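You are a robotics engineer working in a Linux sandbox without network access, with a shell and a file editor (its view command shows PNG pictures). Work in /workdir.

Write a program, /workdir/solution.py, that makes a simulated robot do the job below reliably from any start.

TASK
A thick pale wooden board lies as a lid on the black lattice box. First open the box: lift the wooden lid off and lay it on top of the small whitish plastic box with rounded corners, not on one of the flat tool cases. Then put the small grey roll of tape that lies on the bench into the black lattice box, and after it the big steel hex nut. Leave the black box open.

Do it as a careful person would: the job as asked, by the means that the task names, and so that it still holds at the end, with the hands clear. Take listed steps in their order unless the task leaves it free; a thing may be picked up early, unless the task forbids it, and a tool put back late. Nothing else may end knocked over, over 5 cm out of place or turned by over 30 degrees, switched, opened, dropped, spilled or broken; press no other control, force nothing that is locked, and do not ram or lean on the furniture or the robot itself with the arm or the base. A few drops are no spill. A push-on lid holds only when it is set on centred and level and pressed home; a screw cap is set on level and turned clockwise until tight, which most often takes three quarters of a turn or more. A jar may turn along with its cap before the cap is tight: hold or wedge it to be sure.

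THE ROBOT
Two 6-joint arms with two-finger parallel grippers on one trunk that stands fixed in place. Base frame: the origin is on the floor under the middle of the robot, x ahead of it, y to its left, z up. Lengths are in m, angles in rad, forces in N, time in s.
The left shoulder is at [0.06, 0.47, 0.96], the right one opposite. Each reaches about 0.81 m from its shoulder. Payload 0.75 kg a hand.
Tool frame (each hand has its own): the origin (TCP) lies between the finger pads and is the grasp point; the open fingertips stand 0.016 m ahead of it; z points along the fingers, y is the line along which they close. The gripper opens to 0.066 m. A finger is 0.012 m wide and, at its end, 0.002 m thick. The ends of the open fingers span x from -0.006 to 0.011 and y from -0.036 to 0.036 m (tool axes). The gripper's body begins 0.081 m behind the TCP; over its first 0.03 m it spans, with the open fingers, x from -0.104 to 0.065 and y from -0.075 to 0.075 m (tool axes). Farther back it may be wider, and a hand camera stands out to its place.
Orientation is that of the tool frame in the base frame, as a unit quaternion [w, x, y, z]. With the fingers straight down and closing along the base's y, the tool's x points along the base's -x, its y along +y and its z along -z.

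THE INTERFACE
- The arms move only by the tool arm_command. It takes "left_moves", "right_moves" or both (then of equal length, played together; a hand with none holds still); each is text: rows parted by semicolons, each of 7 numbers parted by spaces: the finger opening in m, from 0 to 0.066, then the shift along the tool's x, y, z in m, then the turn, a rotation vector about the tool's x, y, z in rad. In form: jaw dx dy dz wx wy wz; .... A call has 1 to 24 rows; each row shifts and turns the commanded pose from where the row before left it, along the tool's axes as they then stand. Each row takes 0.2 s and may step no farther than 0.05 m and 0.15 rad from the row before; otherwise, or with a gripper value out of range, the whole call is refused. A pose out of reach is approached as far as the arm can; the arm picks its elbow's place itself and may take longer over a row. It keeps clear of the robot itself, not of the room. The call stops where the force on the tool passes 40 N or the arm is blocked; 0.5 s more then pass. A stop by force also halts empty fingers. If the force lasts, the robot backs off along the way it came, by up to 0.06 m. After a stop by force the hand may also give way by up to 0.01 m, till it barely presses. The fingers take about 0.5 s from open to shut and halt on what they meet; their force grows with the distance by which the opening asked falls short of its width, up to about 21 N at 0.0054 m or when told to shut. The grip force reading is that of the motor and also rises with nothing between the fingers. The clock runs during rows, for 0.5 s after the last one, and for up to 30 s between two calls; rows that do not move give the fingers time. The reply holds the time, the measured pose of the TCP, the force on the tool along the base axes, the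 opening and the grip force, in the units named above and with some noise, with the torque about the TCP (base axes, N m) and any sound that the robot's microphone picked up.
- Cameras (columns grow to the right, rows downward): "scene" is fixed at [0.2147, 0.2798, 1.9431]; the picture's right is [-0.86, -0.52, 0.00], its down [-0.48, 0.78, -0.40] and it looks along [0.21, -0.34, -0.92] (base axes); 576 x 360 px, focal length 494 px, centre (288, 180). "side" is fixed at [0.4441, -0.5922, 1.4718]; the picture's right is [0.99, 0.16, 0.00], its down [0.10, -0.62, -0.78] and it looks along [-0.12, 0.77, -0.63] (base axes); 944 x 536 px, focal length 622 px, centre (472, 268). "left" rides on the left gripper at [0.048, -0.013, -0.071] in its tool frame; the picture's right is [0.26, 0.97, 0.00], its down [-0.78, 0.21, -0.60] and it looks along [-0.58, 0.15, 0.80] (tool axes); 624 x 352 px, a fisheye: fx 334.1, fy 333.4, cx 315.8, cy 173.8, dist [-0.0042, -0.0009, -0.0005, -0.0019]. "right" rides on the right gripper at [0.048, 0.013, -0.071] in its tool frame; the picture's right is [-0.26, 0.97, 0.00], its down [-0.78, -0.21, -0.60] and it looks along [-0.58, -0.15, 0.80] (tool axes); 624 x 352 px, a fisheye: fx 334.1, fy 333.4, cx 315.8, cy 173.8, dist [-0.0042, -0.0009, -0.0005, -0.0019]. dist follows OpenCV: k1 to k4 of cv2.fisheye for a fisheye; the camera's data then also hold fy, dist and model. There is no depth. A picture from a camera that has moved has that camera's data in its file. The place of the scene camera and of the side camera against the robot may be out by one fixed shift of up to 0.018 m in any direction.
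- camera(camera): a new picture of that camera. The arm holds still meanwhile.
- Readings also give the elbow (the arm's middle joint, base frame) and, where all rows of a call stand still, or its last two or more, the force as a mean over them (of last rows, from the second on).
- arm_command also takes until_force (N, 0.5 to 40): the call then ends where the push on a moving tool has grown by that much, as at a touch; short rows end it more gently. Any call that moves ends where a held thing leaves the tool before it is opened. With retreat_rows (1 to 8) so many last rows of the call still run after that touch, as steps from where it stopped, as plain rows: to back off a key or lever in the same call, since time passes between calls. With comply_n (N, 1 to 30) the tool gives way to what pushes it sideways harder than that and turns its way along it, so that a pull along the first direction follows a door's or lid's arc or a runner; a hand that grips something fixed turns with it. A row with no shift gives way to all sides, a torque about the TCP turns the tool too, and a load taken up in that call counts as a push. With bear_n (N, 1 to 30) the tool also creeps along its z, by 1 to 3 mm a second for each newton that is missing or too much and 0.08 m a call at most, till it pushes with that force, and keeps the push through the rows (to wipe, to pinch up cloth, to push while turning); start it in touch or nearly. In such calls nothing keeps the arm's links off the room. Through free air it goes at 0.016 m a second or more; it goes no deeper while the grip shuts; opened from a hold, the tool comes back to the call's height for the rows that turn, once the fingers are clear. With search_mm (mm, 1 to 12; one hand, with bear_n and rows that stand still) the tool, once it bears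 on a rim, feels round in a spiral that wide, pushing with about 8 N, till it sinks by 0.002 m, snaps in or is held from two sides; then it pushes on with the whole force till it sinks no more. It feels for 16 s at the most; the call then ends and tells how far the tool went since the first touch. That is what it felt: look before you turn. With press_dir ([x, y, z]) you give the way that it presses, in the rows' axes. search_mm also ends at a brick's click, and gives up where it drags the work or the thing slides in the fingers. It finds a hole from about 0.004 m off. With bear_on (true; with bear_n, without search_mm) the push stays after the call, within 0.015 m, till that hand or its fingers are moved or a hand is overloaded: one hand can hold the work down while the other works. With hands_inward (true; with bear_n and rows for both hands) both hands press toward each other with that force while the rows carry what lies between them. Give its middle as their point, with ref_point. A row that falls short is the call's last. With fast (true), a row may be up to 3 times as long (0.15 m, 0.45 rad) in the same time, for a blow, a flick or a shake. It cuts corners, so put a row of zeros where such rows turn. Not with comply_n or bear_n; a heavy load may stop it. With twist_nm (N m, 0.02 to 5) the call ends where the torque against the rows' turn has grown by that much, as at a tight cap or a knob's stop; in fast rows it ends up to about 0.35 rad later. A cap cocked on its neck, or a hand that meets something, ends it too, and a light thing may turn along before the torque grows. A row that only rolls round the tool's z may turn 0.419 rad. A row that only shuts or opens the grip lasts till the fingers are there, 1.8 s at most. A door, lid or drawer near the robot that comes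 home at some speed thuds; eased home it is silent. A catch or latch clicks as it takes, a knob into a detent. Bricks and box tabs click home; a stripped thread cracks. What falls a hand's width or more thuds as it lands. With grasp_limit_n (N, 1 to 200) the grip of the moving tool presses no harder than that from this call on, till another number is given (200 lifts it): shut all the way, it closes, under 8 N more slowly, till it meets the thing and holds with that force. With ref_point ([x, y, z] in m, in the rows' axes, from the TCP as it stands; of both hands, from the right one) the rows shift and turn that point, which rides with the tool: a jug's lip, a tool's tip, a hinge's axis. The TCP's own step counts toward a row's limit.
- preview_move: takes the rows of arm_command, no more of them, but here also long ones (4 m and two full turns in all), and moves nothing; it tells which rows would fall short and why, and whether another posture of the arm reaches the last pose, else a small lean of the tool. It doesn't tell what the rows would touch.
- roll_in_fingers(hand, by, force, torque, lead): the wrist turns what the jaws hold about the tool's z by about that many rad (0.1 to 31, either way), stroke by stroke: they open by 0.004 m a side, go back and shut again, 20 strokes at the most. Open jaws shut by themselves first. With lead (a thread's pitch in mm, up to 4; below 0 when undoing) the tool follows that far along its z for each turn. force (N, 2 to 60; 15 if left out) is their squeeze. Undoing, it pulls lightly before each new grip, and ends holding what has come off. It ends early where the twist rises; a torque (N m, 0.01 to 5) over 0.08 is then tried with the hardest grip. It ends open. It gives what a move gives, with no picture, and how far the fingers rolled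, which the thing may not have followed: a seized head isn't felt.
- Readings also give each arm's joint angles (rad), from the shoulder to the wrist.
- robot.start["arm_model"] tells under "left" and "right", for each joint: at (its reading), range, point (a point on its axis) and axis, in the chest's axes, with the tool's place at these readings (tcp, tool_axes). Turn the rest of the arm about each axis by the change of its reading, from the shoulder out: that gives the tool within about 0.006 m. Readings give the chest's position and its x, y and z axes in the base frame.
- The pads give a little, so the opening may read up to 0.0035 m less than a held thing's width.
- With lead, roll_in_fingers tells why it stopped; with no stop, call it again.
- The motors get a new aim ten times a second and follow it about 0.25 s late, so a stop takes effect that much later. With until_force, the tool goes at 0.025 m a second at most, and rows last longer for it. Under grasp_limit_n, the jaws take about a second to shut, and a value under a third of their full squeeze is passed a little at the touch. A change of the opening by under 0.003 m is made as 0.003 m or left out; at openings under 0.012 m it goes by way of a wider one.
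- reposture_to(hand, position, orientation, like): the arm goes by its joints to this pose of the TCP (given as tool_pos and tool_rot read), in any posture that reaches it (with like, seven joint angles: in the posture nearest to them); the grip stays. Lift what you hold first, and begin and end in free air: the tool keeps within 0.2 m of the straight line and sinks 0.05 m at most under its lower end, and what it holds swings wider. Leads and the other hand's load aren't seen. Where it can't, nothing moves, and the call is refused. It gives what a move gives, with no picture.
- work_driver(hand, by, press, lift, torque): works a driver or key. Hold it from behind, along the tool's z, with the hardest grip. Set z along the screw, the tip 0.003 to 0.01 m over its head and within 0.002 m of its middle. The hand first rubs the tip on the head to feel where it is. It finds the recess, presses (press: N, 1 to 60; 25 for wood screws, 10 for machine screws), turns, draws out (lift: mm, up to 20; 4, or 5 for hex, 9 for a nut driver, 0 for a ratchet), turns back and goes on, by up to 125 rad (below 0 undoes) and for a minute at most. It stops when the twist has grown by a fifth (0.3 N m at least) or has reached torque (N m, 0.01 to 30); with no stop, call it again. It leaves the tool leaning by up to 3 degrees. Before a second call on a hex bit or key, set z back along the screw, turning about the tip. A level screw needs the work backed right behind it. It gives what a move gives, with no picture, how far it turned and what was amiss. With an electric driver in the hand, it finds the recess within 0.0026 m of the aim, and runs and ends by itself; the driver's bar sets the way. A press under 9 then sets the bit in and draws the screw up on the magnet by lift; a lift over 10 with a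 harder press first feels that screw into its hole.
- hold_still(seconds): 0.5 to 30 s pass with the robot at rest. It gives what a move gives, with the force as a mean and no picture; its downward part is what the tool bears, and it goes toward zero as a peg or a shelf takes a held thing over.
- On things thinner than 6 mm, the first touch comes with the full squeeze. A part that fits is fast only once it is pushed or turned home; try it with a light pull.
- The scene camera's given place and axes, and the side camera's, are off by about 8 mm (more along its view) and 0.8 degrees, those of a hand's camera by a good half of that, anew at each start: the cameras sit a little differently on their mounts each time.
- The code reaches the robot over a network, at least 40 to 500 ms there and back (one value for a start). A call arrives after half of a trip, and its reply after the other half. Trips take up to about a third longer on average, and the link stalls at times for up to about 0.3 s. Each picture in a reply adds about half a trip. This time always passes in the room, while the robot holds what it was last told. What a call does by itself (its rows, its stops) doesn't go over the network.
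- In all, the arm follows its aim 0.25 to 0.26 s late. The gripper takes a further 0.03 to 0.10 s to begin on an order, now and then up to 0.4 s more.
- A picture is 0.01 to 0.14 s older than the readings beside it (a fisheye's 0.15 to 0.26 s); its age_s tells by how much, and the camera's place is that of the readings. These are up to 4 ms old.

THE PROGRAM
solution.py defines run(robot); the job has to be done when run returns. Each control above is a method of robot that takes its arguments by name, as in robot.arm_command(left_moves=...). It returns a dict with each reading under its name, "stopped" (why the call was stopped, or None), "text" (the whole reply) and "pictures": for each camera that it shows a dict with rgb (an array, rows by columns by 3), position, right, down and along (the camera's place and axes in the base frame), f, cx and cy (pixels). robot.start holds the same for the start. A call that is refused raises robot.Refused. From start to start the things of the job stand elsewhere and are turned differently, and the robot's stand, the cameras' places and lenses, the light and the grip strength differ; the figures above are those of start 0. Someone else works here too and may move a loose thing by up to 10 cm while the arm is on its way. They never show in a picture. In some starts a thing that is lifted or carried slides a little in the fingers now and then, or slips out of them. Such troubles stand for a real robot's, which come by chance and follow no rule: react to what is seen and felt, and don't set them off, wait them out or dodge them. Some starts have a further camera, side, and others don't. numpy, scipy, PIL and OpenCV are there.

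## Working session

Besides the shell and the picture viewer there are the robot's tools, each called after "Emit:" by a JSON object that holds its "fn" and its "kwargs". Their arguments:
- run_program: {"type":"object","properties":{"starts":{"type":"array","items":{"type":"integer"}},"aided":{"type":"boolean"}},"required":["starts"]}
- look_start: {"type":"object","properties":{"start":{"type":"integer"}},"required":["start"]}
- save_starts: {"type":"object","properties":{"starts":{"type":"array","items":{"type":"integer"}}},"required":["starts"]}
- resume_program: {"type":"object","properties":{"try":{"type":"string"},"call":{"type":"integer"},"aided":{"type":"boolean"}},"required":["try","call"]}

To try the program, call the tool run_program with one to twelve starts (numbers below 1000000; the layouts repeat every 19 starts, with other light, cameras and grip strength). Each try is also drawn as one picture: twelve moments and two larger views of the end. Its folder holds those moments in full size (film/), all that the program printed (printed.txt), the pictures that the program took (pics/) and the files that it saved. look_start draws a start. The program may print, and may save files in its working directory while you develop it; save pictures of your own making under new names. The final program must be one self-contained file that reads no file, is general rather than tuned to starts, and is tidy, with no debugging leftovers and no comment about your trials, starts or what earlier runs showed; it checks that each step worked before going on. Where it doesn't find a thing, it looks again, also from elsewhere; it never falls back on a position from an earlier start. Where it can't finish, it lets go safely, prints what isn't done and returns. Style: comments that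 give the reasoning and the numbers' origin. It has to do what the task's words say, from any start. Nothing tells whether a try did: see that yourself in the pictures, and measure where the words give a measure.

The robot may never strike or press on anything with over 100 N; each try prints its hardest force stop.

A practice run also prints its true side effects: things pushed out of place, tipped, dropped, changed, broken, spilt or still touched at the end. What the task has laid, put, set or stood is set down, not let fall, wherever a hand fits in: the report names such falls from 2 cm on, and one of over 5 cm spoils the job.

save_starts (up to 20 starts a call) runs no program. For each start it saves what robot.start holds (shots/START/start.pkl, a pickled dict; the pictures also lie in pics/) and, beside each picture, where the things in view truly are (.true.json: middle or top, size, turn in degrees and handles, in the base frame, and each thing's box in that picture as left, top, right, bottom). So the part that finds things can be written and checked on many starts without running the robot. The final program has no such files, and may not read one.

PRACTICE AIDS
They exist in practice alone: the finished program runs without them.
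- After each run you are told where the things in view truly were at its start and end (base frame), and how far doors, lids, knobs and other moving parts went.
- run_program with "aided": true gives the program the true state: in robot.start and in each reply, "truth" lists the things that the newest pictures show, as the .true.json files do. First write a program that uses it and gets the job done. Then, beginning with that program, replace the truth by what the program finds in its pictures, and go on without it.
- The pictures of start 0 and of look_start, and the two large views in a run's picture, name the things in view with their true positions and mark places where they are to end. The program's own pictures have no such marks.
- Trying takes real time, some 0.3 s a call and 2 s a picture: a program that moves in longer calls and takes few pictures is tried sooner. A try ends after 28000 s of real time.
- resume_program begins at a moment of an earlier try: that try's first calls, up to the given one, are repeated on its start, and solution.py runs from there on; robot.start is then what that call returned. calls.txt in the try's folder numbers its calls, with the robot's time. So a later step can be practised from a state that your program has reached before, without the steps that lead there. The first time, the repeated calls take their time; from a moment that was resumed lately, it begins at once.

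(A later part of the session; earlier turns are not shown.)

```bash
cd /workdir/dev; cat p1_arm.py
```

```text
import copy

import cv2
import numpy as np
from scipy.spatial.transform import Rotation

UP = np.array([0.0, 0.0, 1.0])
OPEN = 0.066    # widest finger opening
TIP = 0.016     # the fingertips stand this far ahead of the TCP


def unit(azimuth):
    return np.array([np.cos(azimuth), np.sin(azimuth), 0.0])


def turn(vector):
    return Rotation.from_rotvec(vector).as_matrix()


def turn_of(matrix):
    return Rotation.from_matrix(matrix).as_rotvec()


def tool_axes(azimuth, tilt, roll=0.0):
    """Fingers tilted from straight down toward an azimuth, then rolled about themselves."""
    return turn([0, 0, azimuth]) @ turn([0, -tilt, 0]) @ np.diag([-1.0, 1, -1]) @ turn([0, 0, roll])


# ---------------------------------------------------------------- the arms

# Link lengths and joint ranges of robot.start["arm_model"].
SHOULDER = {"left": np.array([0.06, 0.47, 0.96]), "right": np.array([0.06, -0.47, 0.96])}
UPPER_ARM = np.array([0.05955, 0.0, 0.3])
FOREARM, HAND = 0.3, 0.1997
# From shoulder to wrist it is 0.606 m at most. The straighter the elbow, the larger the force that its
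# friction reads as: about 35 N at the first distance, and more than the robot's 40 N stop at the second.
EASY_STRETCH, STRETCH = 0.56, 0.585
JOINT_LOW = np.array([-3.04, -1.8, 0.05, -3.04, -1.82, -3.04])
JOINT_HIGH = np.array([3.04, 1.21, 3.09, 3.04, 2.19, 3.04])
JOINT_MARGIN = np.array([0.14, 0.06, 0.17, 0.18, 0.07, 0.14])   # for offset, sag and corrections
FLANGE = np.array([[0, 0, 1.0], [0, 1, 0], [-1, 0, 0]])


def forward(side, q):
    """TCP and tool axes at these joint angles."""
    axes = turn([0, 0, q[0]]) @ turn([0, q[1], 0])
    place = SHOULDER[side] + axes @ UPPER_ARM
    axes = axes @ turn([0, q[2] - np.pi / 2, 0])
    place = place + FOREARM * axes[:, 0]
    axes = axes @ turn([q[3], 0, 0]) @ turn([0, q[4], 0]) @ turn([q[5], 0, 0])
    return place + HAND * axes[:, 0], axes @ FLANGE


def inverse(side, place, axes, bend=None):
    """Joint angles (elbow up) for a pose, and whether it is well within reach.

    Unless bend gives its sign, the wrist is bent down for a steep hand and up for a level one;
    that keeps the forearm's roll in the middle of its range.
    """
    bend = np.copysign(1, -0.3 - axes[2, 2] if bend is None else bend)
    wrist = place - HAND * axes[:, 2] - SHOULDER[side]
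    upper, full = np.linalg.norm(UPPER_ARM), np.linalg.norm(wrist)
    span = np.clip(full, 0.03, upper + FOREARM - 0.003)
    waist = np.arctan2(wrist[1], wrist[0])
    rise = np.arctan2(wrist[2], np.hypot(*wrist[:2]))
    upper_rise = rise + np.arccos((upper**2 + span**2 - FOREARM**2) / (2 * upper * span))
    fore_rise = rise - np.arccos((FOREARM**2 + span**2 - upper**2) / (2 * FOREARM * span))
    shoulder = np.arctan2(UPPER_ARM[2], UPPER_ARM[0]) - upper_rise
    m = (turn([0, 0, waist]) @ turn([0, -fore_rise, 0])).T @ axes @ FLANGE.T
    q = np.array([waist, shoulder, np.pi / 2 - shoulder - fore_rise, np.arctan2(bend * m[1, 0], -bend * m[2, 0]),
                  bend * np.arccos(np.clip(m[0, 0], -1, 1)), np.arctan2(bend * m[0, 1], bend * m[0, 2])])
    # With the wrist almost straight, the least turn of the hand would spin the forearm.
    return q, bool(full < STRETCH and abs(q[4]) > 0.2 and np.all(np.minimum(q - JOINT_LOW, JOINT_HIGH - q) > JOINT_MARGIN))


def stretch(side, place, axes):
    """Distance from shoulder to wrist."""
    return np.linalg.norm(place - HAND * axes[:, 2] - SHOULDER[side])


def posed(side, q, axes):
    """The pose with waist, shoulder and elbow at these angles and the hand in these axes."""
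    place, own = forward(side, np.r_[q, 0, 0, 0])
    return place + HAND * (axes[:, 2] - own[:, 2]), axes


def leaned(side, place, axes):
    """The pose with the fingers leant outward just as far as it takes to reach it with ease."""
    axis = np.cross(place - SHOULDER[side], UP)
    tries = [turn(angle * axis / np.linalg.norm(axis)) @ axes for angle in np.arange(0, 1.0, 0.04)]
    return place, min(tries, key=lambda tried: max(stretch(side, place, tried), EASY_STRETCH)
                      + (not inverse(side, place, tried)[1]))


class Arm:
    """One arm, led along straight lines.

    Weight and friction leave each soft joint off its command, by a centimetre and more at the
    fingers. So each joint is commanded ahead by its sag, and by its friction on the side that it
    is turning to. Both are learnt anew from every move through free air. The joints also stand
    some degrees off their readings; place, axes, q and all goals are net of these offsets.
    """

    FRICTION = np.array([3, 18, 6, 2, 4, 3]) * 1e-3     # rad; rather too little than too much
    SLACK = np.array([2, 2, 3, 6, 6, 10]) * 1e-3        # rad that make about 1 mm at the fingers

    def __init__(self, robot, side):
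        self.robot, self.side = robot, side
        self.jaw = OPEN
        self.offset, self.sag, self.friction = np.zeros(6), np.zeros(6), self.FRICTION.copy()
        self.read(robot.start)
        self.take_over()

    def read(self, reply):
        self.reply = reply
        self.opening = reply[self.side + "_opening"]
        self.reading = (np.array(reply[self.side + "_tool_pos"], float),
                        Rotation.from_quat(np.roll(reply[self.side + "_tool_rot"], -1)).as_matrix())
        self.q = inverse(self.side, *self.reading, reply[self.side + "_joint angles"][5])[0] + self.offset
        told, true = forward(self.side, self.q - self.offset), forward(self.side, self.q)
        self.place, self.axes = self.reading[0] + true[0] - told[0], true[1] @ told[1].T @ self.reading[1]

    def take_over(self):
        """At the start and after a stop, the robot's aim is the pose that it reads."""
        self.aim, self.goal = self.reading, (self.place, self.axes)
        self.sense = np.zeros(6)

    def correct(self, change):
        """Take the joints' offsets as so much larger."""
        self.offset = self.offset + change
        self.goal = forward(self.side, inverse(self.side, *self.goal)[0] + change)
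        self.read(self.reply)

    def send(self, poses, **options):
        """Play these commanded poses as rows; False if the robot stopped on the way."""
        for first in range(0, len(poses), 24):
            rows = []
            for place, axes in poses[first:first + 24]:
                back = self.aim[1].T
                rows.append([self.jaw, *(back @ (place - self.aim[0])), *turn_of(back @ axes)])
                self.aim = (place, axes)
            text = "; ".join(" ".join("%.6f" % v for v in row) for row in rows)
            self.read(self.robot.arm_command(**{self.side + "_moves": text}, **options))
            if self.reply["stopped"] or any("reach" in key for key in self.reply):
                print("%s arm stopped: %s" % (self.side, self.reply["stopped"] or "out of reach"))
                self.take_over()
                return False
        return True

    def way(self, stations, step, swing):
        """Joint angles along straight lines through the stations, easing in and out of each."""
        angles, last = [], self.goal
        for place, axes in stations:
            q0, q1 = inverse(self.side, *last, self.q[4])[0], inverse(self.side, place, axes, self.q[4])[0]
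            count = int(1.5 * max(np.linalg.norm(place - last[0]) / step, np.abs(q1 - q0).max() / swing)) + 1
            small = turn_of(last[1].T @ axes)
            for u in eased(count):
                # In a wide turn the hand turns as the joints would, which keeps the wrist in its ranges.
                between = (last[1] @ turn(u * small) if np.abs(q1 - q0)[3:].max() < 1.0
                           else forward(self.side, q0 + u * (q1 - q0))[1])
                angles.append(inverse(self.side, last[0] + u * (place - last[0]), between, self.q[4])[0])
            last = place, axes
        return angles

    def move(self, *stations, step=0.04, swing=0.13, free=True):
        """Go through the stations (TCP, axes), with rows of about step m and swing rad at most."""
        if inverse(self.side, *stations[0])[0][4] * self.q[4] < 0 and not self.reposture(*stations[0]):
            return False
        return self.follow(self.way(stations, step, swing), stations[-1], step, free)

    def reposture(self, place, axes):
        """Go by the joints to a pose for which the wrist bends to its other side; rows cannot pass there."""
        # The robot does not always find a way; then it is asked for one to a pose a little higher.
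        for higher in (0, 0.01, 0.02, 0.04, 0.06, 0.08):
            order = inverse(self.side, place + higher * UP, axes)[0] - self.offset + self.sag
            aim = forward(self.side, order)
            # It counts a seventh, locked joint, and the left arm's waist and rolls the other way round.
            like = np.insert(order * ([-1, 1, 1, -1, 1, -1] if self.side == "left" else 1), 2, 0)
            try:
                self.read(self.robot.reposture_to(
                    hand=self.side, position=aim[0].tolist(), like=like.tolist(),
                    orientation=np.roll(Rotation.from_matrix(aim[1]).as_quat(), 1).tolist()))
            except self.robot.Refused:
                continue
            self.take_over()
            self.aim = self.aim if self.reply["stopped"] else aim
            return not self.reply["stopped"]
        return False

    def follow(self, angles, goal, step, free):
        before = self.q.copy() if free else inverse(self.side, *self.goal)[0]
        poses, old_sense, turned = [], self.sense.copy(), np.zeros(6, bool)
        for q in angles:
            turning = np.abs(q - before) > self.SLACK
            self.sense[turning], before[turning] = np.sign(q - before)[turning], q[turning]
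            turned |= turning
            order = q - self.offset + self.sag + self.sense * self.friction
            pose = forward(self.side, np.clip(order, JOINT_LOW, JOINT_HIGH))
            poses += split(poses[-1] if poses else self.aim, pose, max(1.2 * step, 0.012))
        self.goal = goal
        if not self.send(poses + poses[-1:]):
            return False
        if free:
            # What is missing after a joint has turned round may be friction as well as sag.
            missing = np.clip(angles[-1] - self.q, -0.03, 0.03) * turned * (JOINT_LOW < order) * (order < JOINT_HIGH)
            friction = np.clip(self.friction + 0.4 * missing * self.sense * (self.sense != old_sense),
                               0.5 * self.FRICTION, 1.6 * self.FRICTION)
            self.sag = np.clip(self.sag + missing - (friction - self.friction) * self.sense, -0.07, 0.07)
            self.friction = friction
        return True

    def bend(self, change, axes, swing=0.04, free=True):
        """Turn waist, shoulder and elbow by so much from where they are; the hand takes these axes."""
        start, spin, first = self.q.copy(), turn_of(self.axes.T @ axes), self.axes
        self.goal = (self.place, self.axes)
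        # A joint that stands still is left in the middle of its friction, where it reads as no force.
        self.sense[1:3] = 0
        poses = [posed(self.side, start[:3] + u * np.asarray(change), first @ turn(u * spin))
                 for u in eased(int(1.5 * max(np.abs(change).max(), 0.7 * np.linalg.norm(spin)) / swing) + 2)]
        return self.follow([inverse(self.side, *pose)[0] for pose in poses], poses[-1], 0.04, free)

    def reach_out(self, place, axes):
        """Take a heavy load to a pose farther out, or to a point under it; False if it is not got there.

        Out there the shoulder can hold the load and lower it, but not raise it. And when shoulder
        and elbow turn together, their friction reads as a force that stops the arm. So the elbow
        lifts the load outward, the shoulder lets it down again, and so on by turns.
        """
        goal = inverse(self.side, place, axes)[0]
        if goal[2] > self.q[2] + 0.06:
            # The elbow alone would drop the load on its way inward; there the shoulder can raise it.
            return self.move((place, axes), step=0.02) and self.settle(0.006, 1)
        for _ in range(10):
            share = 1 / np.ceil(abs(goal[2] - self.q[2]) / 0.22 + 1e-6)
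            if abs(goal[2] - self.q[2]) > 0.006:
                self.bend([0, 0, share * (goal[2] - self.q[2])], self.goal[1])
            radius = np.linalg.norm((self.place - HAND * self.axes[:, 2] - SHOULDER[self.side])[:2])
            self.bend([share * (goal[0] - self.q[0]), max(self.place[2] - place[2], 0) / radius, 0],
                      self.axes @ turn(share * turn_of(self.axes.T @ axes)))
            if np.linalg.norm((self.place - place)[:2]) < 0.004 and self.place[2] < place[2] + 0.006:
                return True
        return False

    def lower(self, height, axes):
        """Let a load down by the shoulder alone, till the TCP is at this height with these axes."""
        wrist = self.place - HAND * self.axes[:, 2]
        drop = wrist[2] + HAND * axes[2, 2] - height
        return self.bend([0, drop / np.linalg.norm((wrist - SHOULDER[self.side])[:2]), 0], axes, 0.015, False)

    def settle(self, within=0.0025, tries=3):
        """Repeat the last goal, with what was just learnt, till the reading agrees with it."""
        for _ in range(tries):
            if np.linalg.norm(self.place - self.goal[0]) < within:
                break
            if not self.move(self.goal, step=0.01):
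                return False
        return True

    def grip(self, jaw, **options):
        self.jaw = jaw
        return self.send([self.aim] * 3, **options)


def eased(count):
    return 0.5 - 0.5 * np.cos(np.arange(1, count + 1) * np.pi / count)


def split(start, end, step):
    """Poses from start to end, in steps within what a row allows (0.05 m, 0.15 rad)."""
    shift, spin = end[0] - start[0], turn_of(start[1].T @ end[1])
    count = int(max(np.linalg.norm(shift) / min(step, 0.049), np.linalg.norm(spin) / 0.147)) + 1
    return [(start[0] + u * shift, start[1] @ turn(u * spin)) for u in np.arange(1, count + 1) / count]
```

```bash
cd /workdir/dev; cat p5_job.py
```

```text
# ---------------------------------------------------------------- the job

# Poses (TCP, axes) out of the scene camera's way, and poses from which a hand overlooks the bench.
PARK = {"left": (np.array([0.24, 0.56, 1.14]), tool_axes(0.46, 0)),
        "right": (np.array([0.2, -0.52, 1.14]), tool_axes(-0.35, 0))}
LOOKOUT = {"left": (np.array([0.24, 0.2, 1.12]), tool_axes(-0.75, 0)),
           "right": (np.array([0.24, -0.25, 1.14]), tool_axes(0.7, 0))}
AREA = (0.2, -0.38), (0.72, 0.38)       # the part of the bench that the hands can work on
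HEIGHT = {board: BENCH + 0.11, basket: BENCH + 0.045, white: BENCH + 0.045, tape: BENCH + 0.0175, nut: BENCH + 0.0065}
SURE = {board: 0.6, basket: 0.5, white: 0.52, tape: 0.5, nut: 0.45}    # least score of a true find
CLOSE = 0.42    # the same from close by, where bench, floor and lattice score 0.3 or so
WIDTH = {board: (0.034, 0.046), tape: (0.004, 0.016), nut: (0.02, 0.033)}     # openings of a good grip
# The lid is slid this far along the box: 0.048 m of it then overhang, and its middle is 0.022 m inside.
SLIDE = 0.078
CORNER_HOLD = Thing(board, PAD + [0, 0, 0.058], pinch_axes(np.pi / 4, 0).T)     # the lid as it is mostly gripped
TRAVEL = 1.01   # height of the TCP from which fingers and load clear the lid, whose top is at 0.94


class Trouble(Exception):
    """A step that could not be done."""


class Hand(Arm):
    """An arm with the camera on its gripper."""

    def __init__(self, robot, side):
        super().__init__(robot, side)
        self.mount, self.firsts = None, []      # the camera's place in tool axes, and the pictures that tell it
        self.view(robot.start)
        # The offsets turn the hand by 2 to 6 degrees, yet leave its TCP within some millimetres
        # while it points down at the bench. That gives their covariance before any is measured.
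        self.measured_at = inverse(side, SHOULDER[side] * [1, 0.4, 1] + [0.35, 0, 0], tool_axes(0, 0))[0]
        slopes = np.array([forward(side, self.measured_at + change)[0] - forward(side, self.measured_at)[0]
                           for change in 0.001 * np.eye(6)]) / 0.001
        self.doubt = np.linalg.inv(np.diag(np.radians([2, 1.2, 1.5, 3.5, 2.5, 2.5])**-2) + slopes @ slopes.T / 0.004**2)

    def view(self, reply):
        """The hand's picture with the fingers marked in it. Wide open, they show where the camera sits."""
        view = View(reply["pictures"][self.side])
        given = (view.eye - self.reading[0]) @ self.reading[1]
        view.eye, view.axes = self.place + self.axes @ given, view.axes @ self.reading[1] @ self.axes.T
        if len(self.firsts) < 2 and (self.mount is None or self.opening > OPEN - 0.002):
            self.firsts.append(view.lab)
            self.mount = given - self.finger_shift(view)
        view.eye = self.place + self.axes @ self.mount
        for sign in (1, -1):
            view.cover(self.place + finger_corners(self.opening, sign) @ self.axes.T)
        return view

    def finger_shift(self, view):
        """How far the fingers seem off their place in tool axes: about 0.004 m, and twice that along the view."""
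        both, steps = copy.copy(view), view.axes * [[0.004], [0.004], [0.008]]
        # The fingers stay put from picture to picture, so they stand out in the brighter of the two.
        both.lab = np.max(self.firsts, axis=0)
        matches = [match_edges(both, lambda eye: finger_edges(self.opening),
                               lambda numbers: (self.place + numbers @ steps, self.axes), depth * UP, finger_inside)
                   for depth in range(-2, 3)]
        return max(matches, key=lambda match: match[2])[0] @ steps @ self.axes

    def look(self):
        return self.view(self.robot.camera(camera=self.side))

    def to(self, place, axes, step=0.02, within=0.003):
        """Come to rest at a pose in free air; False if the arm was stopped."""
        return self.move((place, axes), step=step) and self.settle(within)

    def close_in(self, place, axes):
        """The last centimetres to a grip; False if a finger is held up, which must not be taken for sag."""
        sag = self.sag
        if self.move((place, axes), step=0.009) and np.linalg.norm(self.place - place) < 0.008:
            return self.settle(0.003, 2)
        self.sag = sag
        return False

    def loaded(self):
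        return self.jaw == 0 and self.opening > 0.003

    def holds(self, kind):
        return self.loaded() and WIDTH[kind][0] < self.opening < WIDTH[kind][1]

    def measure(self, view, thing, shift, sure, kind=None):
        """A large thing, known to within shift m, as the hand's picture has it; None if it is not there.

        The thing stands level at a known height, so the same fit tells how the hand is truly turned
        and how high it is. That refines the joints' offsets, as in a Kalman filter.
        """
        kind = kind or thing.kind
        # The joints' play turns over between postures, by about a degree.
        play = 0.003 + 0.014 * min(np.abs(self.q - self.measured_at).max(), 1)
        root = np.linalg.cholesky(self.doubt + play**2 * np.eye(6))
        believed = forward(self.side, self.q)

        def moved(numbers):
            return Thing(thing.kind, thing.place + numbers[6:9] * [shift, shift, 0.001], thing.yaw + 0.015 * numbers[9])

        def place(numbers):
            true, there = forward(self.side, self.q + root @ numbers[:6]), moved(numbers)
            back = believed[1] @ true[1].T
            return believed[0] + back @ (there.place - true[0]), back @ there.axes

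        # Clutter behind the thing can catch a single search, so several set out from different guesses.
        guesses = np.r_[np.zeros((1, 10)), 1.4 * np.random.default_rng(0).standard_normal((14, 10))]
        numbers, covariance, score, share = max((match_edges(view, kind.edges, place, guess, kind.contrast) for guess in guesses),
                                                key=lambda m: (m[2] - 0.3) * m[3] - 0.002 * m[0] @ m[0])
        if score < sure or share < 0.15:
            self.doubt = self.doubt + 0.02**2 * np.eye(6)
            return None
        self.doubt, self.measured_at = root @ covariance[:6, :6] @ root.T, self.q
        self.correct(root @ numbers[:6])
        return moved(numbers)

    def hide_in(self, view):
        for part in (RIGHT_BODY if self.side == "right" else LEFT_BODY, fingers(self.opening)):
            view.cover(self.place + part @ self.axes.T)

    def rise(self, height=1.06, step=0.03):
        if self.goal[0][2] < height:
            self.move(leaned(self.side, np.r_[self.goal[0][:2], height], self.goal[1]), step=step)

    def park(self):
        for _ in range(3):
            if np.linalg.norm(self.place - PARK[self.side][0]) < 0.04:
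                break
            self.rise(1.1)
            self.jaw = 0 if self.loaded() else OPEN
            self.move(PARK[self.side])

    def let_go(self):
        """Lower whatever is in the fingers till something takes it over, open, and draw back."""
        if self.loaded():
            self.take_over()
            while (self.goal[0][2] > BENCH and self.place[2] < self.goal[0][2] + 0.012
                   and self.move((self.goal[0] - 0.02 * UP, self.goal[1]), step=0.008, free=False)):
                pass
            self.grip(min(self.opening + 0.024, OPEN))
            self.move((self.place - 0.07 * self.axes[:, 2], self.axes), step=0.01)

    def hold_on(self, lid):
        """The lid's pose in the axes of this hand, with both of them taken as level and equally high."""
        flat = Thing(board, (lid.place - self.place) * [1, 1, 0], lid.yaw)
        return flat.moved(0, pinch_axes(heading(self.axes), 0).T)


class Job:
    def __init__(self, robot):
        self.robot = robot
        self.left, self.right = Hand(robot, "left"), Hand(robot, "right")
        self.scene_error = np.zeros(3)      # how far off the scene camera places things, as a hand sees them
        self.known = {}                     # where each thing was last seen
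        self.refuted = []                   # finds that a hand came to and did not see
        self.stowed = {}                    # what lies in the black box
        self.doubted = None                 # where the black box stood when a hand failed to see it

    # ------------------------------------------------------------ finding things

    def scene(self):
        view = View(self.robot.camera(camera="scene")["pictures"]["scene"])
        view.eye = view.eye - self.scene_error
        return view

    def overview(self):
        self.left.park()
        self.right.park()
        return self.scene()

    def spot(self, view, kind, hiding=(), expected=None, area=AREA):
        """The thing if this picture shows it, outside the known things that may hide a part of it."""
        clear = view.clear.copy()
        for other in hiding:
            if other in self.known:
                view.cover(self.known[other].corners())
        found = [at_height(view, thing, HEIGHT[kind]) for thing in locate(view, kind, HEIGHT[kind], *area, expected)]
        for thing in found:
            thing.score -= unlikeness(view, thing) + 0.15 * sum(thing.is_at(other) for other in self.refuted)
            # A small thing that the lid now half hides is believed where it was seen before.
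            thing.score += 0.12 * (kind in (tape, nut) and kind in self.known and thing.is_at(self.known[kind]))
        view.clear = clear
        best = max(found, key=lambda thing: thing.score)
        if best.score < SURE[kind]:
            return None
        self.known[kind] = best
        return best

    def find(self, view, kind, hiding=(), expected=None):
        """The thing from this picture, or else from the hands' lookouts and a new overview."""
        thing = self.spot(view, kind, hiding, expected)
        for hand in (self.right, self.left):
            if thing is None:
                hand.move(LOOKOUT[hand.side])
                thing = self.spot(hand.look(), kind, hiding, expected)
                hand.park()
        thing = thing or self.spot(self.overview(), kind, hiding, expected)
        if thing is None:
            raise Trouble("the %s is not to be seen" % kind.name)
        return thing

    # ------------------------------------------------------------ the lid

    def open_box(self):
        for _ in range(8):
            view = self.overview()
            lid = self.find(view, board)
            if self.is_laid(view, lid):
                return
            # The lid hides most of the box, and lies across it.
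            box = self.find(view, basket, [board], self.known.get(basket)
                            or Thing(basket, lid.place - 0.065 * UP, lid.yaw + np.pi / 2))
            if np.any(np.abs(box.local(lid.place))[:2] > basket.half[:2]):
                raise Trouble("the lid lies neither on the black box nor on the white one")
            # It is slid toward the left shoulder.
            along = box.axes[:, 0] * np.sign(box.axes[:, 0] @ (SHOULDER["left"] - box.place))
            for kind in (tape, nut):
                self.spot(view, kind, [board, basket])
            if (lid.place - box.place) @ along < SLIDE - 0.006:
                self.slide_lid(lid, box, along)
            else:
                self.carry_lid(lid, box, self.find(view, white, [board, basket]))
        raise Trouble("the lid did not come to lie on the white box")

    def is_laid(self, view, lid):
        """Whether the lid lies where the white box stood, and looks as large as it would up there."""
        if white not in self.known or np.any(np.abs(self.known[white].local(lid.place)[:2]) > white.half[:2]):
            return False
        laid, fallen = (fit(view, at_height(view, lid, height), 0.005, 0.008, 0.05, 0.01).score
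                        for height in (HEIGHT[board], BENCH + board.half[2]))
        return laid > max(fallen, 0.6)

    def slide_lid(self, lid, box, along):
        """The lid is too wide to grip from above, so it is slid out till a finger fits under its end."""
        hand = self.left
        outward = lid.place - SHOULDER["left"]
        azimuth = np.arctan2(outward[1], outward[0])
        if not hand.move(leaned("left", lid.place + 0.15 * UP - 0.1 * unit(azimuth), tool_axes(azimuth, 0.09))):
            return
        # The hand's first picture of the lid shows how far off the scene camera is.
        seen = hand.measure(hand.look(), lid, 0.004 if self.scene_error.any() else 0.014, 0.55)
        if seen is None:
            return
        shift = (seen.place - lid.place) * [1, 1, 0] * (not self.scene_error.any())
        self.shift_scene(shift)
        way = plan_push(Thing(board, seen.place, box.yaw + np.pi / 2), along)
        if way is None:
            raise Trouble("the lid's rear edge is out of reach")
        travels = np.array([travel for travel, _, _ in way])

        def pose(travel):
            return way[np.abs(travels - travel).argmin()][1:]

        place, axes = pose(-0.011)
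        if hand.move((place - 0.06 * axes[:, 2], axes), step=0.03) and hand.to(place, axes, 0.015, 0.004):
            hand.sense[2], done = 0, -0.011
            missing = (box.place + shift - seen.place) @ along + SLIDE
            rear = seen.place @ along - board.half[1]
            # The soft arm trails its command. Its readings tell where the fingers have got to,
            # less the 0.004 m that they give way unseen; the next overview has the last word.
            goal, step = rear + missing + 0.004, missing + 0.011
            for _ in range(3):
                poses = [pose(done + u * step) for u in eased(int(step / 0.005) + 2)]
                done += step
                pushed = hand.follow([inverse("left", *p)[0] for p in poses], poses[-1], 0.01, False)
                tips = hand.place + np.r_[finger(OPEN, 1, 61), finger(OPEN, -1, 61)] @ hand.axes.T
                tips = tips[tips[:, 2] < seen.place[2] + board.half[2]]
                step = min(goal - (tips @ along).max(), 0.012) if pushed and len(tips) else 0
                if step < 0.002:
                    break
            place, axes = hand.goal[0] - 0.015 * along, hand.goal[1]
        hand.move((place, axes), leaned("left", place + 0.05 * UP, axes), step=0.012, free=False)

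    def shift_scene(self, shift):
        self.scene_error = self.scene_error - shift
        self.known = {kind: thing.moved(shift) for kind, thing in self.known.items()}

    def carry_lid(self, lid, box, stand):
        """Take the lid by its overhang and lay it on the white box. The next overview tells if it lies there."""
        hand = self.left
        smalls = [self.known.get(tape), self.known.get(nut)]
        laying = plan_laying(CORNER_HOLD, stand, box, smalls)
        plan = laying and plan_pinch(lid, box, [stand, *smalls], heading(laying[1]))
        if plan is None:
            raise Trouble("the lid's overhang or the white box is out of reach")
        hold = self.pinch_lid(lid, *plan)
        if hold is None:
            return
        unloaded = hand.sag.copy()
        place, axes = hand.goal
        hand.move((place + 0.07 * UP, pinch_axes(heading(axes), 0.04)), step=0.012)
        hand.settle(0.008, 1)
        # Stations short of the laying pose and above it; at each, the cameras check lid and white box.
        stations = approach = [(0.15, 0.075), (0.06, 0.075), (0.015, 0.06), (0, 0.04)]
        planned, error = None, np.zeros(3)
        for _ in range(12):
            if not hand.holds(board):
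                print("The lid has left the fingers.")
                return hand.let_go()
            error, stand = self.watch_lid(hold, error, stand)
            if planned is None or np.linalg.norm(stand.place - planned.place) > 0.006:
                laying, planned = plan_laying(hold, stand, box, smalls), stand
                if laying is None:
                    raise Trouble("the white box is out of reach")
            place, axes = laying[0] + error, laying[1]
            if not stations and np.linalg.norm((place - hand.place)[:2]) < 0.006:
                return self.lay_lid(place[2], axes, unloaded)
            (back, over), *stations = stations or approach[-1:]
            outward = unit(inverse("left", place, axes)[0][0])
            hand.reach_out(place + over * UP - back * outward, pinch_axes(heading(axes), 0.04))
        raise Trouble("the lid could not be brought over the white box")

    def watch_lid(self, hold, error, stand):
        """How far the carried lid is off the place that the arm reads for it, and where the white box is.

        The scene camera sees both the lid and the white box, so its own error drops out.
        """
        hand = self.left
        carried = hold.moved(hand.place, hand.axes)
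        view = self.scene()
        hand.hide_in(view)
        # The lid may sag in the fingers by up to 10 degrees.
        seen = fit(view, carried.moved(-error), 0.008, 0.002, 0.05, 0.06, hand.place - error)
        if seen.score > 0.55:
            error = (carried.place - seen.place) * [1, 1, 0]
        view.cover((seen if seen.score > 0.55 else carried.moved(-error)).corners())
        return error, self.spot(view, white, [basket], stand, (stand.place[:2] - 0.12, stand.place[:2] + 0.12)) or stand

    def lay_lid(self, height, axes, unloaded):
        """Let the lid down and hand its weight over before the fingers open, or the arm would spring up."""
        hand = self.left
        hand.lower(height, axes)
        hand.sag = unloaded
        hand.move(hand.goal, step=0.01, free=False)
        # That has pressed the lid down; with the shoulder set to rise, the opened hand stays where it is.
        hand.sense[1:3] = -1, 0
        hand.move(hand.goal, step=0.01, free=False)
        hand.grip(0.05)
        hand.grip(OPEN)
        # The fingers have 0.013 m of room on either side of the lid. The shoulder's friction makes the
        # hand sink as it draws back, which would tip the lid, so what it sinks is made good step by step.
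        place, raised = np.r_[hand.goal[0][:2], height + 0.002], 0
        for back in (0.002, 0.007, 0.014, 0.03, 0.075):
            hand.move((place - back * axes[:, 2] + raised * UP, axes), step=0.012, free=False)
            raised += short(hand.place[2], place[2] - back * axes[2, 2])

    def pinch_lid(self, lid, place, axes, step):
        """Grip the lid's overhang. Returns the lid's pose in tool axes, or None.

        The open fingers have only 0.013 m of room over and under the lid, so the hand's camera
        leads them in: from above, from beside the lid, and once more when they are round it.
        """
        hand, seen = self.left, lid
        # The camera looks sideways of the fingers; for the first picture it is turned toward the lid.
        facing = min((pinch_axes(heading(axes) + aside, 0.28) for aside in (0.4, 0.3, 0.2, 0.1, 0)),
                     key=lambda tried: beyond(tried, place - step + 0.06 * UP, place - step + 0.11 * UP))
        if not hand.move((place - step + 0.11 * UP, facing)):
            return None
        for offset, turned, unsure in ((0.06 * UP - step, facing, 0.007), (-step, axes, 0.004), (-0.25 * step, axes, 0.003)):
            if not hand.to(place + seen.place - lid.place + offset, turned, 0.012):
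                break
            seen = hand.measure(hand.look(), seen, unsure, 0.36, board_side)
            if seen is None:
                break
        else:
            if hand.close_in(place + seen.place - lid.place, axes):
                hold = hand.hold_on(seen)
                hand.grip(0)
                if hand.holds(board):
                    return hold
                hand.grip(OPEN)
        hand.move((np.r_[(place - step)[:2], hand.goal[0][2]], axes), step=0.01, free=False)
        return None

    # ------------------------------------------------------------ the tape and the nut

    def stow(self, kind):
        """Put the tape or the nut into the black box. Each round begins with a new overview."""
        hand, grip = self.left, None
        for _ in range(8):
            view = self.overview()
            box = self.find(view, basket, [board], self.known[basket])
            if not hand.holds(kind):
                hand.let_go()
                if kind is tape:
                    self.spot(view, nut, [board, basket])
                thing = self.spot(view, kind, [board, basket])
                if thing is None and self.look_into(box, kind):
                    return
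                grip = self.pick(view, thing or self.find(self.overview(), kind, [board, basket]))
            if grip and self.set_in(box, *grip) and self.look_into(box, kind):
                return
        raise Trouble("the %s did not come to lie in the black box" % kind.name)

    def look_into(self, box, kind):
        """Whether the left hand, from above either end of the black box, sees the thing on its floor."""
        hand = self.left
        outward = box.place - SHOULDER["left"]
        azimuth = np.arctan2(outward[1], outward[0])
        hand.rise(TRAVEL)
        hand.jaw = OPEN
        for end in (0, 0.05, -0.05):
            # The camera looks outward, about 0.07 m past the fingertips at this height.
            place = box.place + end * box.axes[:, 0] - 0.07 * unit(azimuth) + 0.15 * UP
            hand.move(leaned("left", place, tool_axes(azimuth, 0)))
            view = hand.look()
            for other in self.stowed.values():
                view.cover(other.corners())
            for thing in locate(view, kind, HEIGHT[kind] + FLOOR, box.place[:2] - 0.1, box.place[:2] + 0.1):
                if (thing.score - unlikeness(view, thing) > CLOSE
                        and np.all(np.abs(box.local(thing.place)[:2]) < basket.half[:2])):
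                    self.stowed[kind] = at_height(view, thing, HEIGHT[kind] + FLOOR)
                    self.known.pop(kind, None)
                    return True
        return False

    def pick(self, overview, thing):
        """Grip and lift the thing; gives its pose in the hand, the hand's axes and opening, or None."""
        hand, kind = self.left, thing.kind
        others = [other for other in self.known.values() if other.kind is not kind]

        def cluttered(points):
            # The bench's wood is yellow-red; rags, tools and paper are greyer.
            return np.mean(overview.colours(overview.pixels(points))[:, 2] < 0.6 * wood)

        wood = np.percentile(face_colours(overview, thing, 2.0)[:, 2], 75)
        plan = plan_grip(thing, solids(*others), cluttered)
        if plan is None:
            raise Trouble("the %s is out of reach" % kind.name)
        place, axes, opening = plan
        high = place - 0.1 * axes[:, 2]
        if not hand.move(leaned("left", np.r_[high[:2], TRAVEL + 0.02], axes)):
            return None
        error = np.zeros(3)
        for back, within in ((0.1, 0.03), (0.04, 0.012)):
            if not hand.to(*leaned("left", place + error - back * axes[:, 2], axes)):
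                return None
            middle = thing.place + error
            seen = locate(hand.look(), kind, middle[2], middle[:2] - within, middle[:2] + within)[0]
            if seen.score < CLOSE:
                self.refuted.append(thing)
                hand.move(leaned("left", high + error, axes), step=0.02)
                return None
            error = seen.place - thing.place
            if back == 0.1 and kind is nut:
                thing = Thing(kind, thing.place, seen.yaw)
                place, axes, opening = plan_grip(thing, solids(*others), cluttered) or plan
            hand.jaw = opening
        # Tips that are held up round the nut stand on the bench; eased off, they can still grip it.
        if (hand.close_in(place + error, axes)
                or kind is nut and hand.move((hand.place + 0.002 * UP, axes), step=0.01, free=False)):
            hand.grip(0)
        hold = thing.moved(-place).moved(np.zeros(3), axes.T)
        if not hand.holds(kind):
            hand.grip(opening)
        hand.move(leaned("left", place + error - 0.1 * axes[:, 2], axes), step=0.015)
        return (hold, axes, opening) if hand.holds(kind) else None

    def set_in(self, box, hold, gripped, opening):
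        """Stand the held thing in the black box; False if the hand did not get that far."""
        hand, kind = self.left, hold.kind
        plan = plan_setting(hold, gripped, opening, box, solids(self.known[board], *self.stowed.values()))
        if plan is None:
            raise Trouble("the black box is out of reach")
        place, axes = plan
        hand.rise(TRAVEL, 0.02)
        if not (hand.holds(kind) and hand.move(leaned("left", np.r_[place[:2], TRAVEL], axes), step=0.025)
                and hand.to(*leaned("left", place + 0.11 * UP, axes))):
            return False
        view = hand.look()
        view.cover(hold.moved(hand.place, hand.axes).corners())
        seen = hand.measure(view, box, 0.006, 0.5)
        # The load may hide too much of the box. Then two overviews that agree will do instead.
        if seen is None and not (self.doubted and np.linalg.norm(self.doubted.place - box.place) < 0.005):
            self.doubted = box
            return False
        seen = seen or box
        place = place + seen.place - box.place
        if not (hand.to(*leaned("left", place + 0.03 * UP, axes), 0.015) and hand.holds(kind)
                and hand.move((place + 0.002 * UP, axes), step=0.008)):
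            return False
        hand.settle(0.005, 1)
        hand.grip(opening)
        hand.move(leaned("left", place + 0.06 * UP, axes), step=0.015)
        return True

    def finish(self):
        view = self.overview()
        if not self.is_laid(view, self.find(view, board)):
            raise Trouble("the lid no longer lies on the white box")


def run(robot):
    job = Job(robot)
    try:
        job.open_box()
        job.stow(tape)
        job.stow(nut)
        job.finish()
        print("Done: the lid lies on the white box, the tape and the nut in the black box.")
    except (Trouble, robot.Refused) as trouble:
        print("Not done:", trouble)
        job.left.let_go()
        job.overview()
```

```bash
cd /workdir/dev; cat p2_see.py p3_things.py
```

```text
# ---------------------------------------------------------------- pictures

class View:
    """A picture (as Lab colours) with the camera that took it."""

    def __init__(self, picture):
        self.picture = picture
        self.eye = np.array(picture["position"], float)
        self.axes = np.array([picture["right"], picture["down"], picture["along"]], float)
        rgb = cv2.GaussianBlur(picture["rgb"].astype(np.float32) / 255, (0, 0), 0.7)
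        self.lab = cv2.cvtColor(rgb, cv2.COLOR_RGB2Lab)
        self.clear = np.zeros(rgb.shape[:2], np.uint8)     # 1 where nothing known is in the way
        self.clear[2:-2, 2:-2] = 1

    def pixels(self, points):
        p, c = self.picture, (points - self.eye) @ self.axes.T
        if p.get("model") == "fisheye":
            radius = np.hypot(c[..., 0], c[..., 1]) + 1e-9
            angle = np.minimum(np.arctan2(radius, c[..., 2]), 1.5)
            scale = angle * np.polyval([*p["dist"][::-1], 1], angle**2) / radius
        else:
            scale = 1 / np.maximum(c[..., 2], 1e-3)
        return c[..., :2] * scale[..., None] * [p["f"], p.get("fy", p["f"])] + [p["cx"] - 0.5, p["cy"] - 0.5]

    def colours(self, pixels):
        return lookup(self.lab, pixels)

    def sees(self, pixels):
        return lookup(self.clear, pixels, cv2.INTER_NEAREST) > 0

    def cover(self, corners):
        """Mark the picture as hidden by the convex body with these corners."""
        rim = silhouette(corners, self.eye)
        points = along_edges(rim, np.roll(rim, -1, 0), 0.006)[0]
        outline = [self.pixels(points).round().astype(np.int32)]
        cv2.fillPoly(self.clear, outline, 0)
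        cv2.polylines(self.clear, outline, True, 0, 5)


def lookup(image, pixels, how=cv2.INTER_LINEAR):
    grid = pixels.astype(np.float32).reshape(len(pixels), -1, 2)
    return cv2.remap(image, grid, None, how).reshape(pixels.shape[:-1] + image.shape[2:])


def silhouette(corners, eye):
    """Those corners of a convex body that outline it for this eye, clockwise as seen."""
    rays = corners - eye
    rays /= np.linalg.norm(rays, axis=1)[:, None]
    ahead = rays.mean(0) / np.linalg.norm(rays.mean(0))
    across = np.linalg.svd(ahead[None])[2][1]
    flat = rays @ np.array([across, np.cross(ahead, across)]).T / np.maximum(rays @ ahead, 0.02)[:, None]
    return corners[cv2.convexHull(flat.astype(np.float32), returnPoints=False)[:, 0]]


def along_edges(starts, ends, spacing):
    """Points spread along these edges, and the edges' directions there."""
    lengths = np.linalg.norm(ends - starts, axis=1) + 1e-9
    total = np.cumsum(lengths)
    marks = np.arange(spacing / 2, total[-1], spacing)
    edge = np.searchsorted(total, marks)
    directions = (ends - starts)[edge] / lengths[edge, None]
    return ends[edge] - directions * (total[edge] - marks)[:, None], directions


def match_edges(view, edges, place, numbers, contrast):
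    """Find the few numbers for which a model's edges lie on edges of the picture.

    place(numbers) gives the model's position and axes, where each number is expected to be 0 give
    or take 1; edges(eye) gives points and directions of the edges that show from an eye in the
    model's frame. The search sets out from the given numbers.
    Each round reads the contrast across every edge point, some pixels to both sides,
    and then tries thousands of changes of the numbers against that table, closing in on the best.
    Returns the numbers, their covariance, the mean edge score (0 to 1) and the share of edge in view.
    """
    random, count = np.random.default_rng(0), len(numbers)
    same = np.eye(count)
    for narrowing in (1, 0.4, 0.15, 0):
        position, axes = place(numbers)
        points, directions = edges((view.eye - position) @ axes)
        pixels = view.pixels(position + points @ axes.T)
        tangent = view.pixels(position + (points + 1e-4 * directions) @ axes.T) - pixels
        tangent /= np.linalg.norm(tangent, axis=1)[:, None] + 1e-12
        outward = tangent[:, ::-1] * [1, -1]
        slopes = np.array([100 * ((view.pixels(position + points @ axes.T) - pixels) * outward).sum(1)
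                           for position, axes in map(place, numbers + 0.01 * same)])
        shown = view.sees(pixels)
        if shown.sum() < 8:
            return numbers, same, 0.0, 0.0
        reach = int(max(narrowing * min(2.2 * np.linalg.norm(slopes[:, shown], axis=0).mean(), 70), 4))
        if reach == 4 and 0 < narrowing < 1:
            continue
        probes = pixels[:, None] + np.arange(-reach - 2, reach + 2.1, 0.5)[:, None] * outward[:, None]
        seen = view.sees(probes)
        seen = seen[:, :-4] & seen[:, 4:]
        used = seen.any(1) | shown
        probes, tangent, slopes, seen = probes[used], tangent[used], slopes[:, used], seen[used]
        colours = sum(view.colours(probes + k * tangent[:, None]) for k in (-1.5, 0, 1.5)) / 3
        strength = contrast(colours[:, :-4], colours[:, 4:]).astype(np.float32) * seen
        # Strong edges count alike, yet keep their peak; hidden places count as a weak edge.
        table = strength / (cv2.dilate(strength, np.ones((1, 9))) + 4.0)
        table[~seen] = 0.25
        rows, mean, leverage = np.arange(len(table)), np.zeros(count), slopes @ slopes.T / len(table)
        scatter = np.linalg.inv(same + leverage * (1.5 / reach)**2)
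        for _ in range(12):
            blur = np.sqrt(np.trace(scatter @ leverage))
            soft = cv2.GaussianBlur(table, (0, 1), max(0.25 * blur, 0.3) * 2)
            tries = mean + random.standard_normal((2000, count)) @ np.linalg.cholesky(scatter).T
            columns = np.clip(2 * (tries @ slopes + reach) + 0.5, 0, table.shape[1] - 1).astype(int)
            value = soft[rows, columns].mean(1) - 0.004 * ((numbers + tries)**2).sum(1)
            best = tries[np.argsort(value)[-40:]]
            mean, scatter = best.mean(0), 0.75 * np.cov(best.T) + 0.25 * scatter
        # What the edges cannot tell goes back to 0; together they tell their place to about 0.25 pixel.
        covariance = np.linalg.inv(same + leverage / 0.25**2)
        numbers = (same - covariance) @ (numbers + mean)
    columns = np.clip(2 * (mean @ slopes + reach) + 0.5, 0, table.shape[1] - 1).astype(int)
    score = (table[rows, columns] * seen[rows, columns]).sum() / max(seen[rows, columns].sum(), 1)
    return numbers, covariance, score, shown.mean()


def any_contrast(inside, outside):
    return np.linalg.norm((outside - inside) * [1, 1.5, 1.5], axis=-1)


def dark_inside(inside, outside):
    return np.maximum(outside[..., 0] - inside[..., 0], 0)


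# ---------------------------------------------------------------- the things and their looks

BENCH = 0.81    # height of the bench top
FLOOR = 0.004   # thickness of the black box's floor


def ring(radius, height, count=24):
    angles = 2 * np.pi * np.arange(count) / count
    return np.c_[radius * np.cos(angles), radius * np.sin(angles), np.full(count, height)]


def rectangle(half_x, half_y, height, rounding=0.0):
    """Outline at a height, counter-clockwise from above like a ring."""
    arc = np.linspace(0, np.pi / 2, 4) if rounding else [0.0]
    return np.array([[sx * (half_x - rounding), sy * (half_y - rounding), height] + rounding * unit(a + k * np.pi / 2)
                     for k, (sx, sy) in enumerate([(1, 1), (-1, 1), (-1, -1), (1, -1)]) for a in arc])


def block(half_x, half_y, half_z):
    return np.r_[rectangle(half_x, half_y, half_z), rectangle(half_x, half_y, -half_z)]


def loops(outlines, spacing):
    """Edge points of closed outlines, each clockwise as seen round the side that counts as inside."""
    return along_edges(np.concatenate(outlines), np.concatenate([np.roll(o, -1, 0) for o in outlines]), spacing)


def paler_inside(inside, outside):
    """Pale wood is lighter and less red than the bench, and yellower than white paper."""
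    return np.maximum(np.maximum((outside - inside) @ [-1, 1, 0], (inside - outside)[..., 2] * (outside[..., 0] > 75)), 0)


def yellower_inside(inside, outside):
    return np.maximum(inside[..., 2] - outside[..., 2], 0) + 0.2 * any_contrast(inside, outside)


def greyer_inside(inside, outside):
    return np.maximum((outside - inside) @ [-0.4, 1, 1], 0)


def finger_inside(inside, outside):
    """The fingers are darker than L 40; their hollows, darker still, must not count as edges."""
    return np.maximum(outside[..., 0] - np.maximum(inside[..., 0], 40), 0)


def finger_corners(opening, sign):
    """A finger as a wedge in tool axes, from its tip to 0.06 m behind (read off the hand cameras)."""
    inner = opening / 2
    return np.array([[0.009, inner, TIP], [-0.0013, inner, TIP], [0.019, inner + 0.033, TIP - 0.06],
                     [-0.0227, inner + 0.0058, TIP - 0.06], [0.026, inner + 0.0058, TIP - 0.06],
                     [-0.0227, inner + 0.033, TIP - 0.06]]) * [1, sign, 1]


def finger_edges(opening):
    starts, ends = [], []
    for sign in (1, -1):
        a, b, c, d = finger_corners(opening, sign)[:4]
        chain = np.array([b + (d - b) * 2 / 3, b, a, a + (c - a) * 2 / 3])[::sign]
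        starts += list(chain[:-1])
        ends += list(chain[1:])
    return along_edges(np.array(starts), np.array(ends), 0.0015)


BOARD = block(0.08, 0.07, 0.02)
BASKET = block(0.10, 0.07, 0.045)


class Kind:
    """What one sort of thing looks like, in a frame at its middle."""

    def __init__(self, name, body, face, contrast, period, hole=None, outlined=None):
        self.name, self.body, self.contrast = name, body, contrast
        self.period = period        # it looks the same again after this turn; 0 if round
        self.half = np.abs(body).max(0)
        self.face = [face[::-1]] + ([] if hole is None else [hole])     # level outlines seen from above
        self.outlined = outlined    # corners of the part whose silhouette is matched instead
        self.spacing = self.half[0] / 14

    def edges(self, eye):
        return loops(self.face if self.outlined is None else [silhouette(self.outlined, eye)], self.spacing)


class Beside(Kind):
    """The board as a hand at its own height sees it: its outline and the upright edge nearest the eye."""

    def edges(self, eye):
        points, directions = super().edges(eye)
        if np.any(np.abs(eye[:2]) < self.half[:2] + 0.005):
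            return points, directions
        ends = np.r_[np.sign(eye[:2]) * (self.half[:2] - 0.001), 0] + np.outer([-1, 1], self.half[2] * UP)
        # Either face may be the brighter one, so the edge is taken in both directions.
        upright = along_edges(ends, ends[::-1], self.spacing / 2)
        return np.r_[points, upright[0]], np.r_[directions, upright[1]]


BEVELLED = np.r_[block(0.078, 0.068, 0.02), block(0.08, 0.068, 0.018), block(0.078, 0.07, 0.018)]
LID = np.r_[rectangle(0.067, 0.052, 0.0135), rectangle(0.065, 0.05, 0.032, 0.013),
            rectangle(0.061, 0.046, 0.041, 0.009), rectangle(0.052, 0.037, 0.045)]
board = Kind("board", BOARD, BOARD[:4], paler_inside, np.pi)
board_side = Beside("board", BOARD, BOARD[:4], yellower_inside, np.pi, outlined=BEVELLED)
basket = Kind("black box", BASKET, rectangle(0.102, 0.072, 0.02), dark_inside, np.pi, outlined=BASKET)
white = Kind("white box", block(0.065, 0.05, 0.045), rectangle(0.067, 0.052, 0.026, 0.008), greyer_inside, np.pi, outlined=LID)
tape = Kind("tape", np.r_[ring(0.03, 0.0175), ring(0.03, -0.0175)], ring(0.03, 0.0175), greyer_inside, 0,
            hole=ring(0.02, 0.0175))
nut = Kind("nut", np.r_[ring(0.015, 0.0065, 6), ring(0.015, -0.0065, 6)], ring(0.015, 0.0065, 6), greyer_inside,
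           np.pi / 3, hole=ring(0.006, 0.0065))


def candidates(view, kind, height, low, high, count):
    """The likeliest (x, y, yaw) of a thing with its middle at this height, between two corners.

    The picture is laid flat on the plane of the thing's face, where that has its true size and
    shape whatever the camera, and the outline is tried at every place and turn.
    """
    cell = 0.001 if kind is nut else 0.002
    pad = int(np.hypot(*kind.half[:2]) / cell) + 3
    xs, ys = (np.arange(a - pad * cell, b + pad * cell, cell) for a, b in zip(low, high))
    grid = np.stack(np.meshgrid(xs, ys, [height + kind.face[0][0, 2]], indexing="ij"), -1)[:, :, 0]
    pixels = view.pixels(grid)
    flat, seen = view.colours(pixels), view.sees(pixels)
    maps = []
    for k in range(16):
        step = np.round(2.3 * unit(k * np.pi / 8)[:2]).astype(int)
        contrast = kind.contrast(np.roll(flat, step, (0, 1)), np.roll(flat, -step, (0, 1))).astype(np.float32)
        known = np.roll(seen, step, (0, 1)) & np.roll(seen, -step, (0, 1))
        maps.append(np.where(known, contrast / (contrast + 8), 0.25).astype(np.float32))
    points, directions = loops(kind.face, 2.5 * kind.spacing)
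    facing = np.arctan2(directions[:, 0], -directions[:, 1])
    best = np.zeros((len(xs) - 2 * pad, len(ys) - 2 * pad), np.float32)
    best_yaw = best.copy()
    for yaw in np.arange(0, kind.period + 1e-3, 2 * cell / np.hypot(*kind.half[:2])):
        total = np.zeros_like(best)
        for (i, j), angle in zip(np.round((points @ turn([0, 0, yaw]).T)[:, :2] / cell).astype(int) + pad, facing + yaw):
            total += maps[round(angle * 8 / np.pi) % 16][i:i + best.shape[0], j:j + best.shape[1]]
        best_yaw[total > best] = yaw
        best = np.maximum(best, total)
    found = []
    for _ in range(count):
        i, j = np.unravel_index(best.argmax(), best.shape)
        found.append((xs[i + pad], ys[j + pad], best_yaw[i, j], best[i, j] / len(points)))
        cv2.circle(best, (int(j), int(i)), int(0.6 * kind.half[1] / cell), 0, -1)
    return found


class Thing:
    """One thing at a place."""

    def __init__(self, kind, place, axes, score=0.0, share=0.0):
        self.kind, self.place, self.score, self.share = kind, np.array(place, float), score, share
        self.axes = axes if np.ndim(axes) else turn([0, 0, axes])
        self.yaw = np.arctan2(self.axes[1, 0], self.axes[0, 0])

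    def corners(self):
        return self.place + self.kind.body @ self.axes.T

    def local(self, point):
        return (point - self.place) @ self.axes

    def is_at(self, other):
        return other.kind is self.kind and np.linalg.norm(other.place - self.place) < 0.02

    def moved(self, shift, rotation=np.eye(3)):
        """The thing turned about the origin of its frame, then shifted."""
        return Thing(self.kind, shift + rotation @ self.place, rotation @ self.axes, self.score, self.share)


def fit(view, guess, shift, rise, yaw, tilt, pivot=None):
    """The thing as the picture has it, near a guess that is unsure by so many m and rad (about a pivot)."""
    pivot = guess.place if pivot is None else pivot

    def place(numbers):
        turned = turn(numbers[3:] * [tilt, tilt, yaw])
        return pivot + turned @ (guess.place - pivot) + numbers[:3] * [shift, shift, rise], turned @ guess.axes

    numbers, _, score, share = match_edges(view, guess.kind.edges, place, np.zeros(6), guess.kind.contrast)
    return Thing(guess.kind, *place(numbers), score, share)


def at_height(view, thing, height):
    """The thing slid along the line of sight to its known height, and laid level."""
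    ray = thing.place - view.eye
    return Thing(thing.kind, view.eye + ray * (height - view.eye[2]) / ray[2], thing.yaw, thing.score, thing.share)


def face_colours(view, thing, scale):
    """Colours on the thing's face outline, drawn at this scale round its middle."""
    points = loops(thing.kind.face[:1], thing.kind.spacing)[0] * [scale, scale, 1]
    pixels = view.pixels(thing.place + points @ thing.axes.T)
    return view.colours(pixels)[view.sees(pixels)]


def unlikeness(view, thing):
    """What counts against a find whose outline fits: the wrong colour, or print on a plain face.

    All but the black box are pale (L over 60), and all but the lid grey (chroma under 8), unlike
    the bench and tool handles. The lid and the white box have plain tops, with dark specks of
    0.45 in L at most, unlike a leaflet of their size.
    """
    face = np.concatenate([loops(thing.kind.face[:1], thing.kind.spacing)[0] * [scale, scale, 1]
                           for scale in ((0.8,) if len(thing.kind.face) > 1 else (0.15, 0.3, 0.45, 0.6, 0.75))])
    pixels = view.pixels(thing.place + face @ thing.axes.T)
    pixels = pixels[view.sees(pixels)]
    if thing.kind is basket or not len(pixels):
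        return 0.0
    specks = lookup(cv2.morphologyEx(view.lab[..., 0], cv2.MORPH_BLACKHAT, np.ones((5, 5))), pixels).mean()
    colour = np.median(view.colours(pixels), axis=0)
    return (0.15 * (colour[0] < 45 or (thing.kind is not board and np.hypot(*colour[1:]) > 11))
            + (thing.kind in (board, white)) * np.interp(specks, [0.45, 0.85], [0, 0.15]))


def locate(view, kind, height, low, high, expected=None):
    """Things of a kind with their middle at about this height, between two corners; the likeliest first.

    The score joins that of the flat search with that of the fit, where hidden edges count as weak.
    """
    guesses = [Thing(kind, [x, y, height], yaw, score) for x, y, yaw, score in candidates(view, kind, height, low, high, 5)]
    found = []
    for guess in guesses + ([Thing(kind, expected.place, expected.yaw, 0.6)] if expected else []):
        thing = fit(view, guess, 0.005, 0.008, 0.3 if kind is nut else 0.07, 0.01)
        thing.score = (guess.score + thing.score * thing.share + 0.25 * (1 - thing.share)) / 2
        found.append(thing)
    return sorted(found, key=lambda thing: -thing.score)
```

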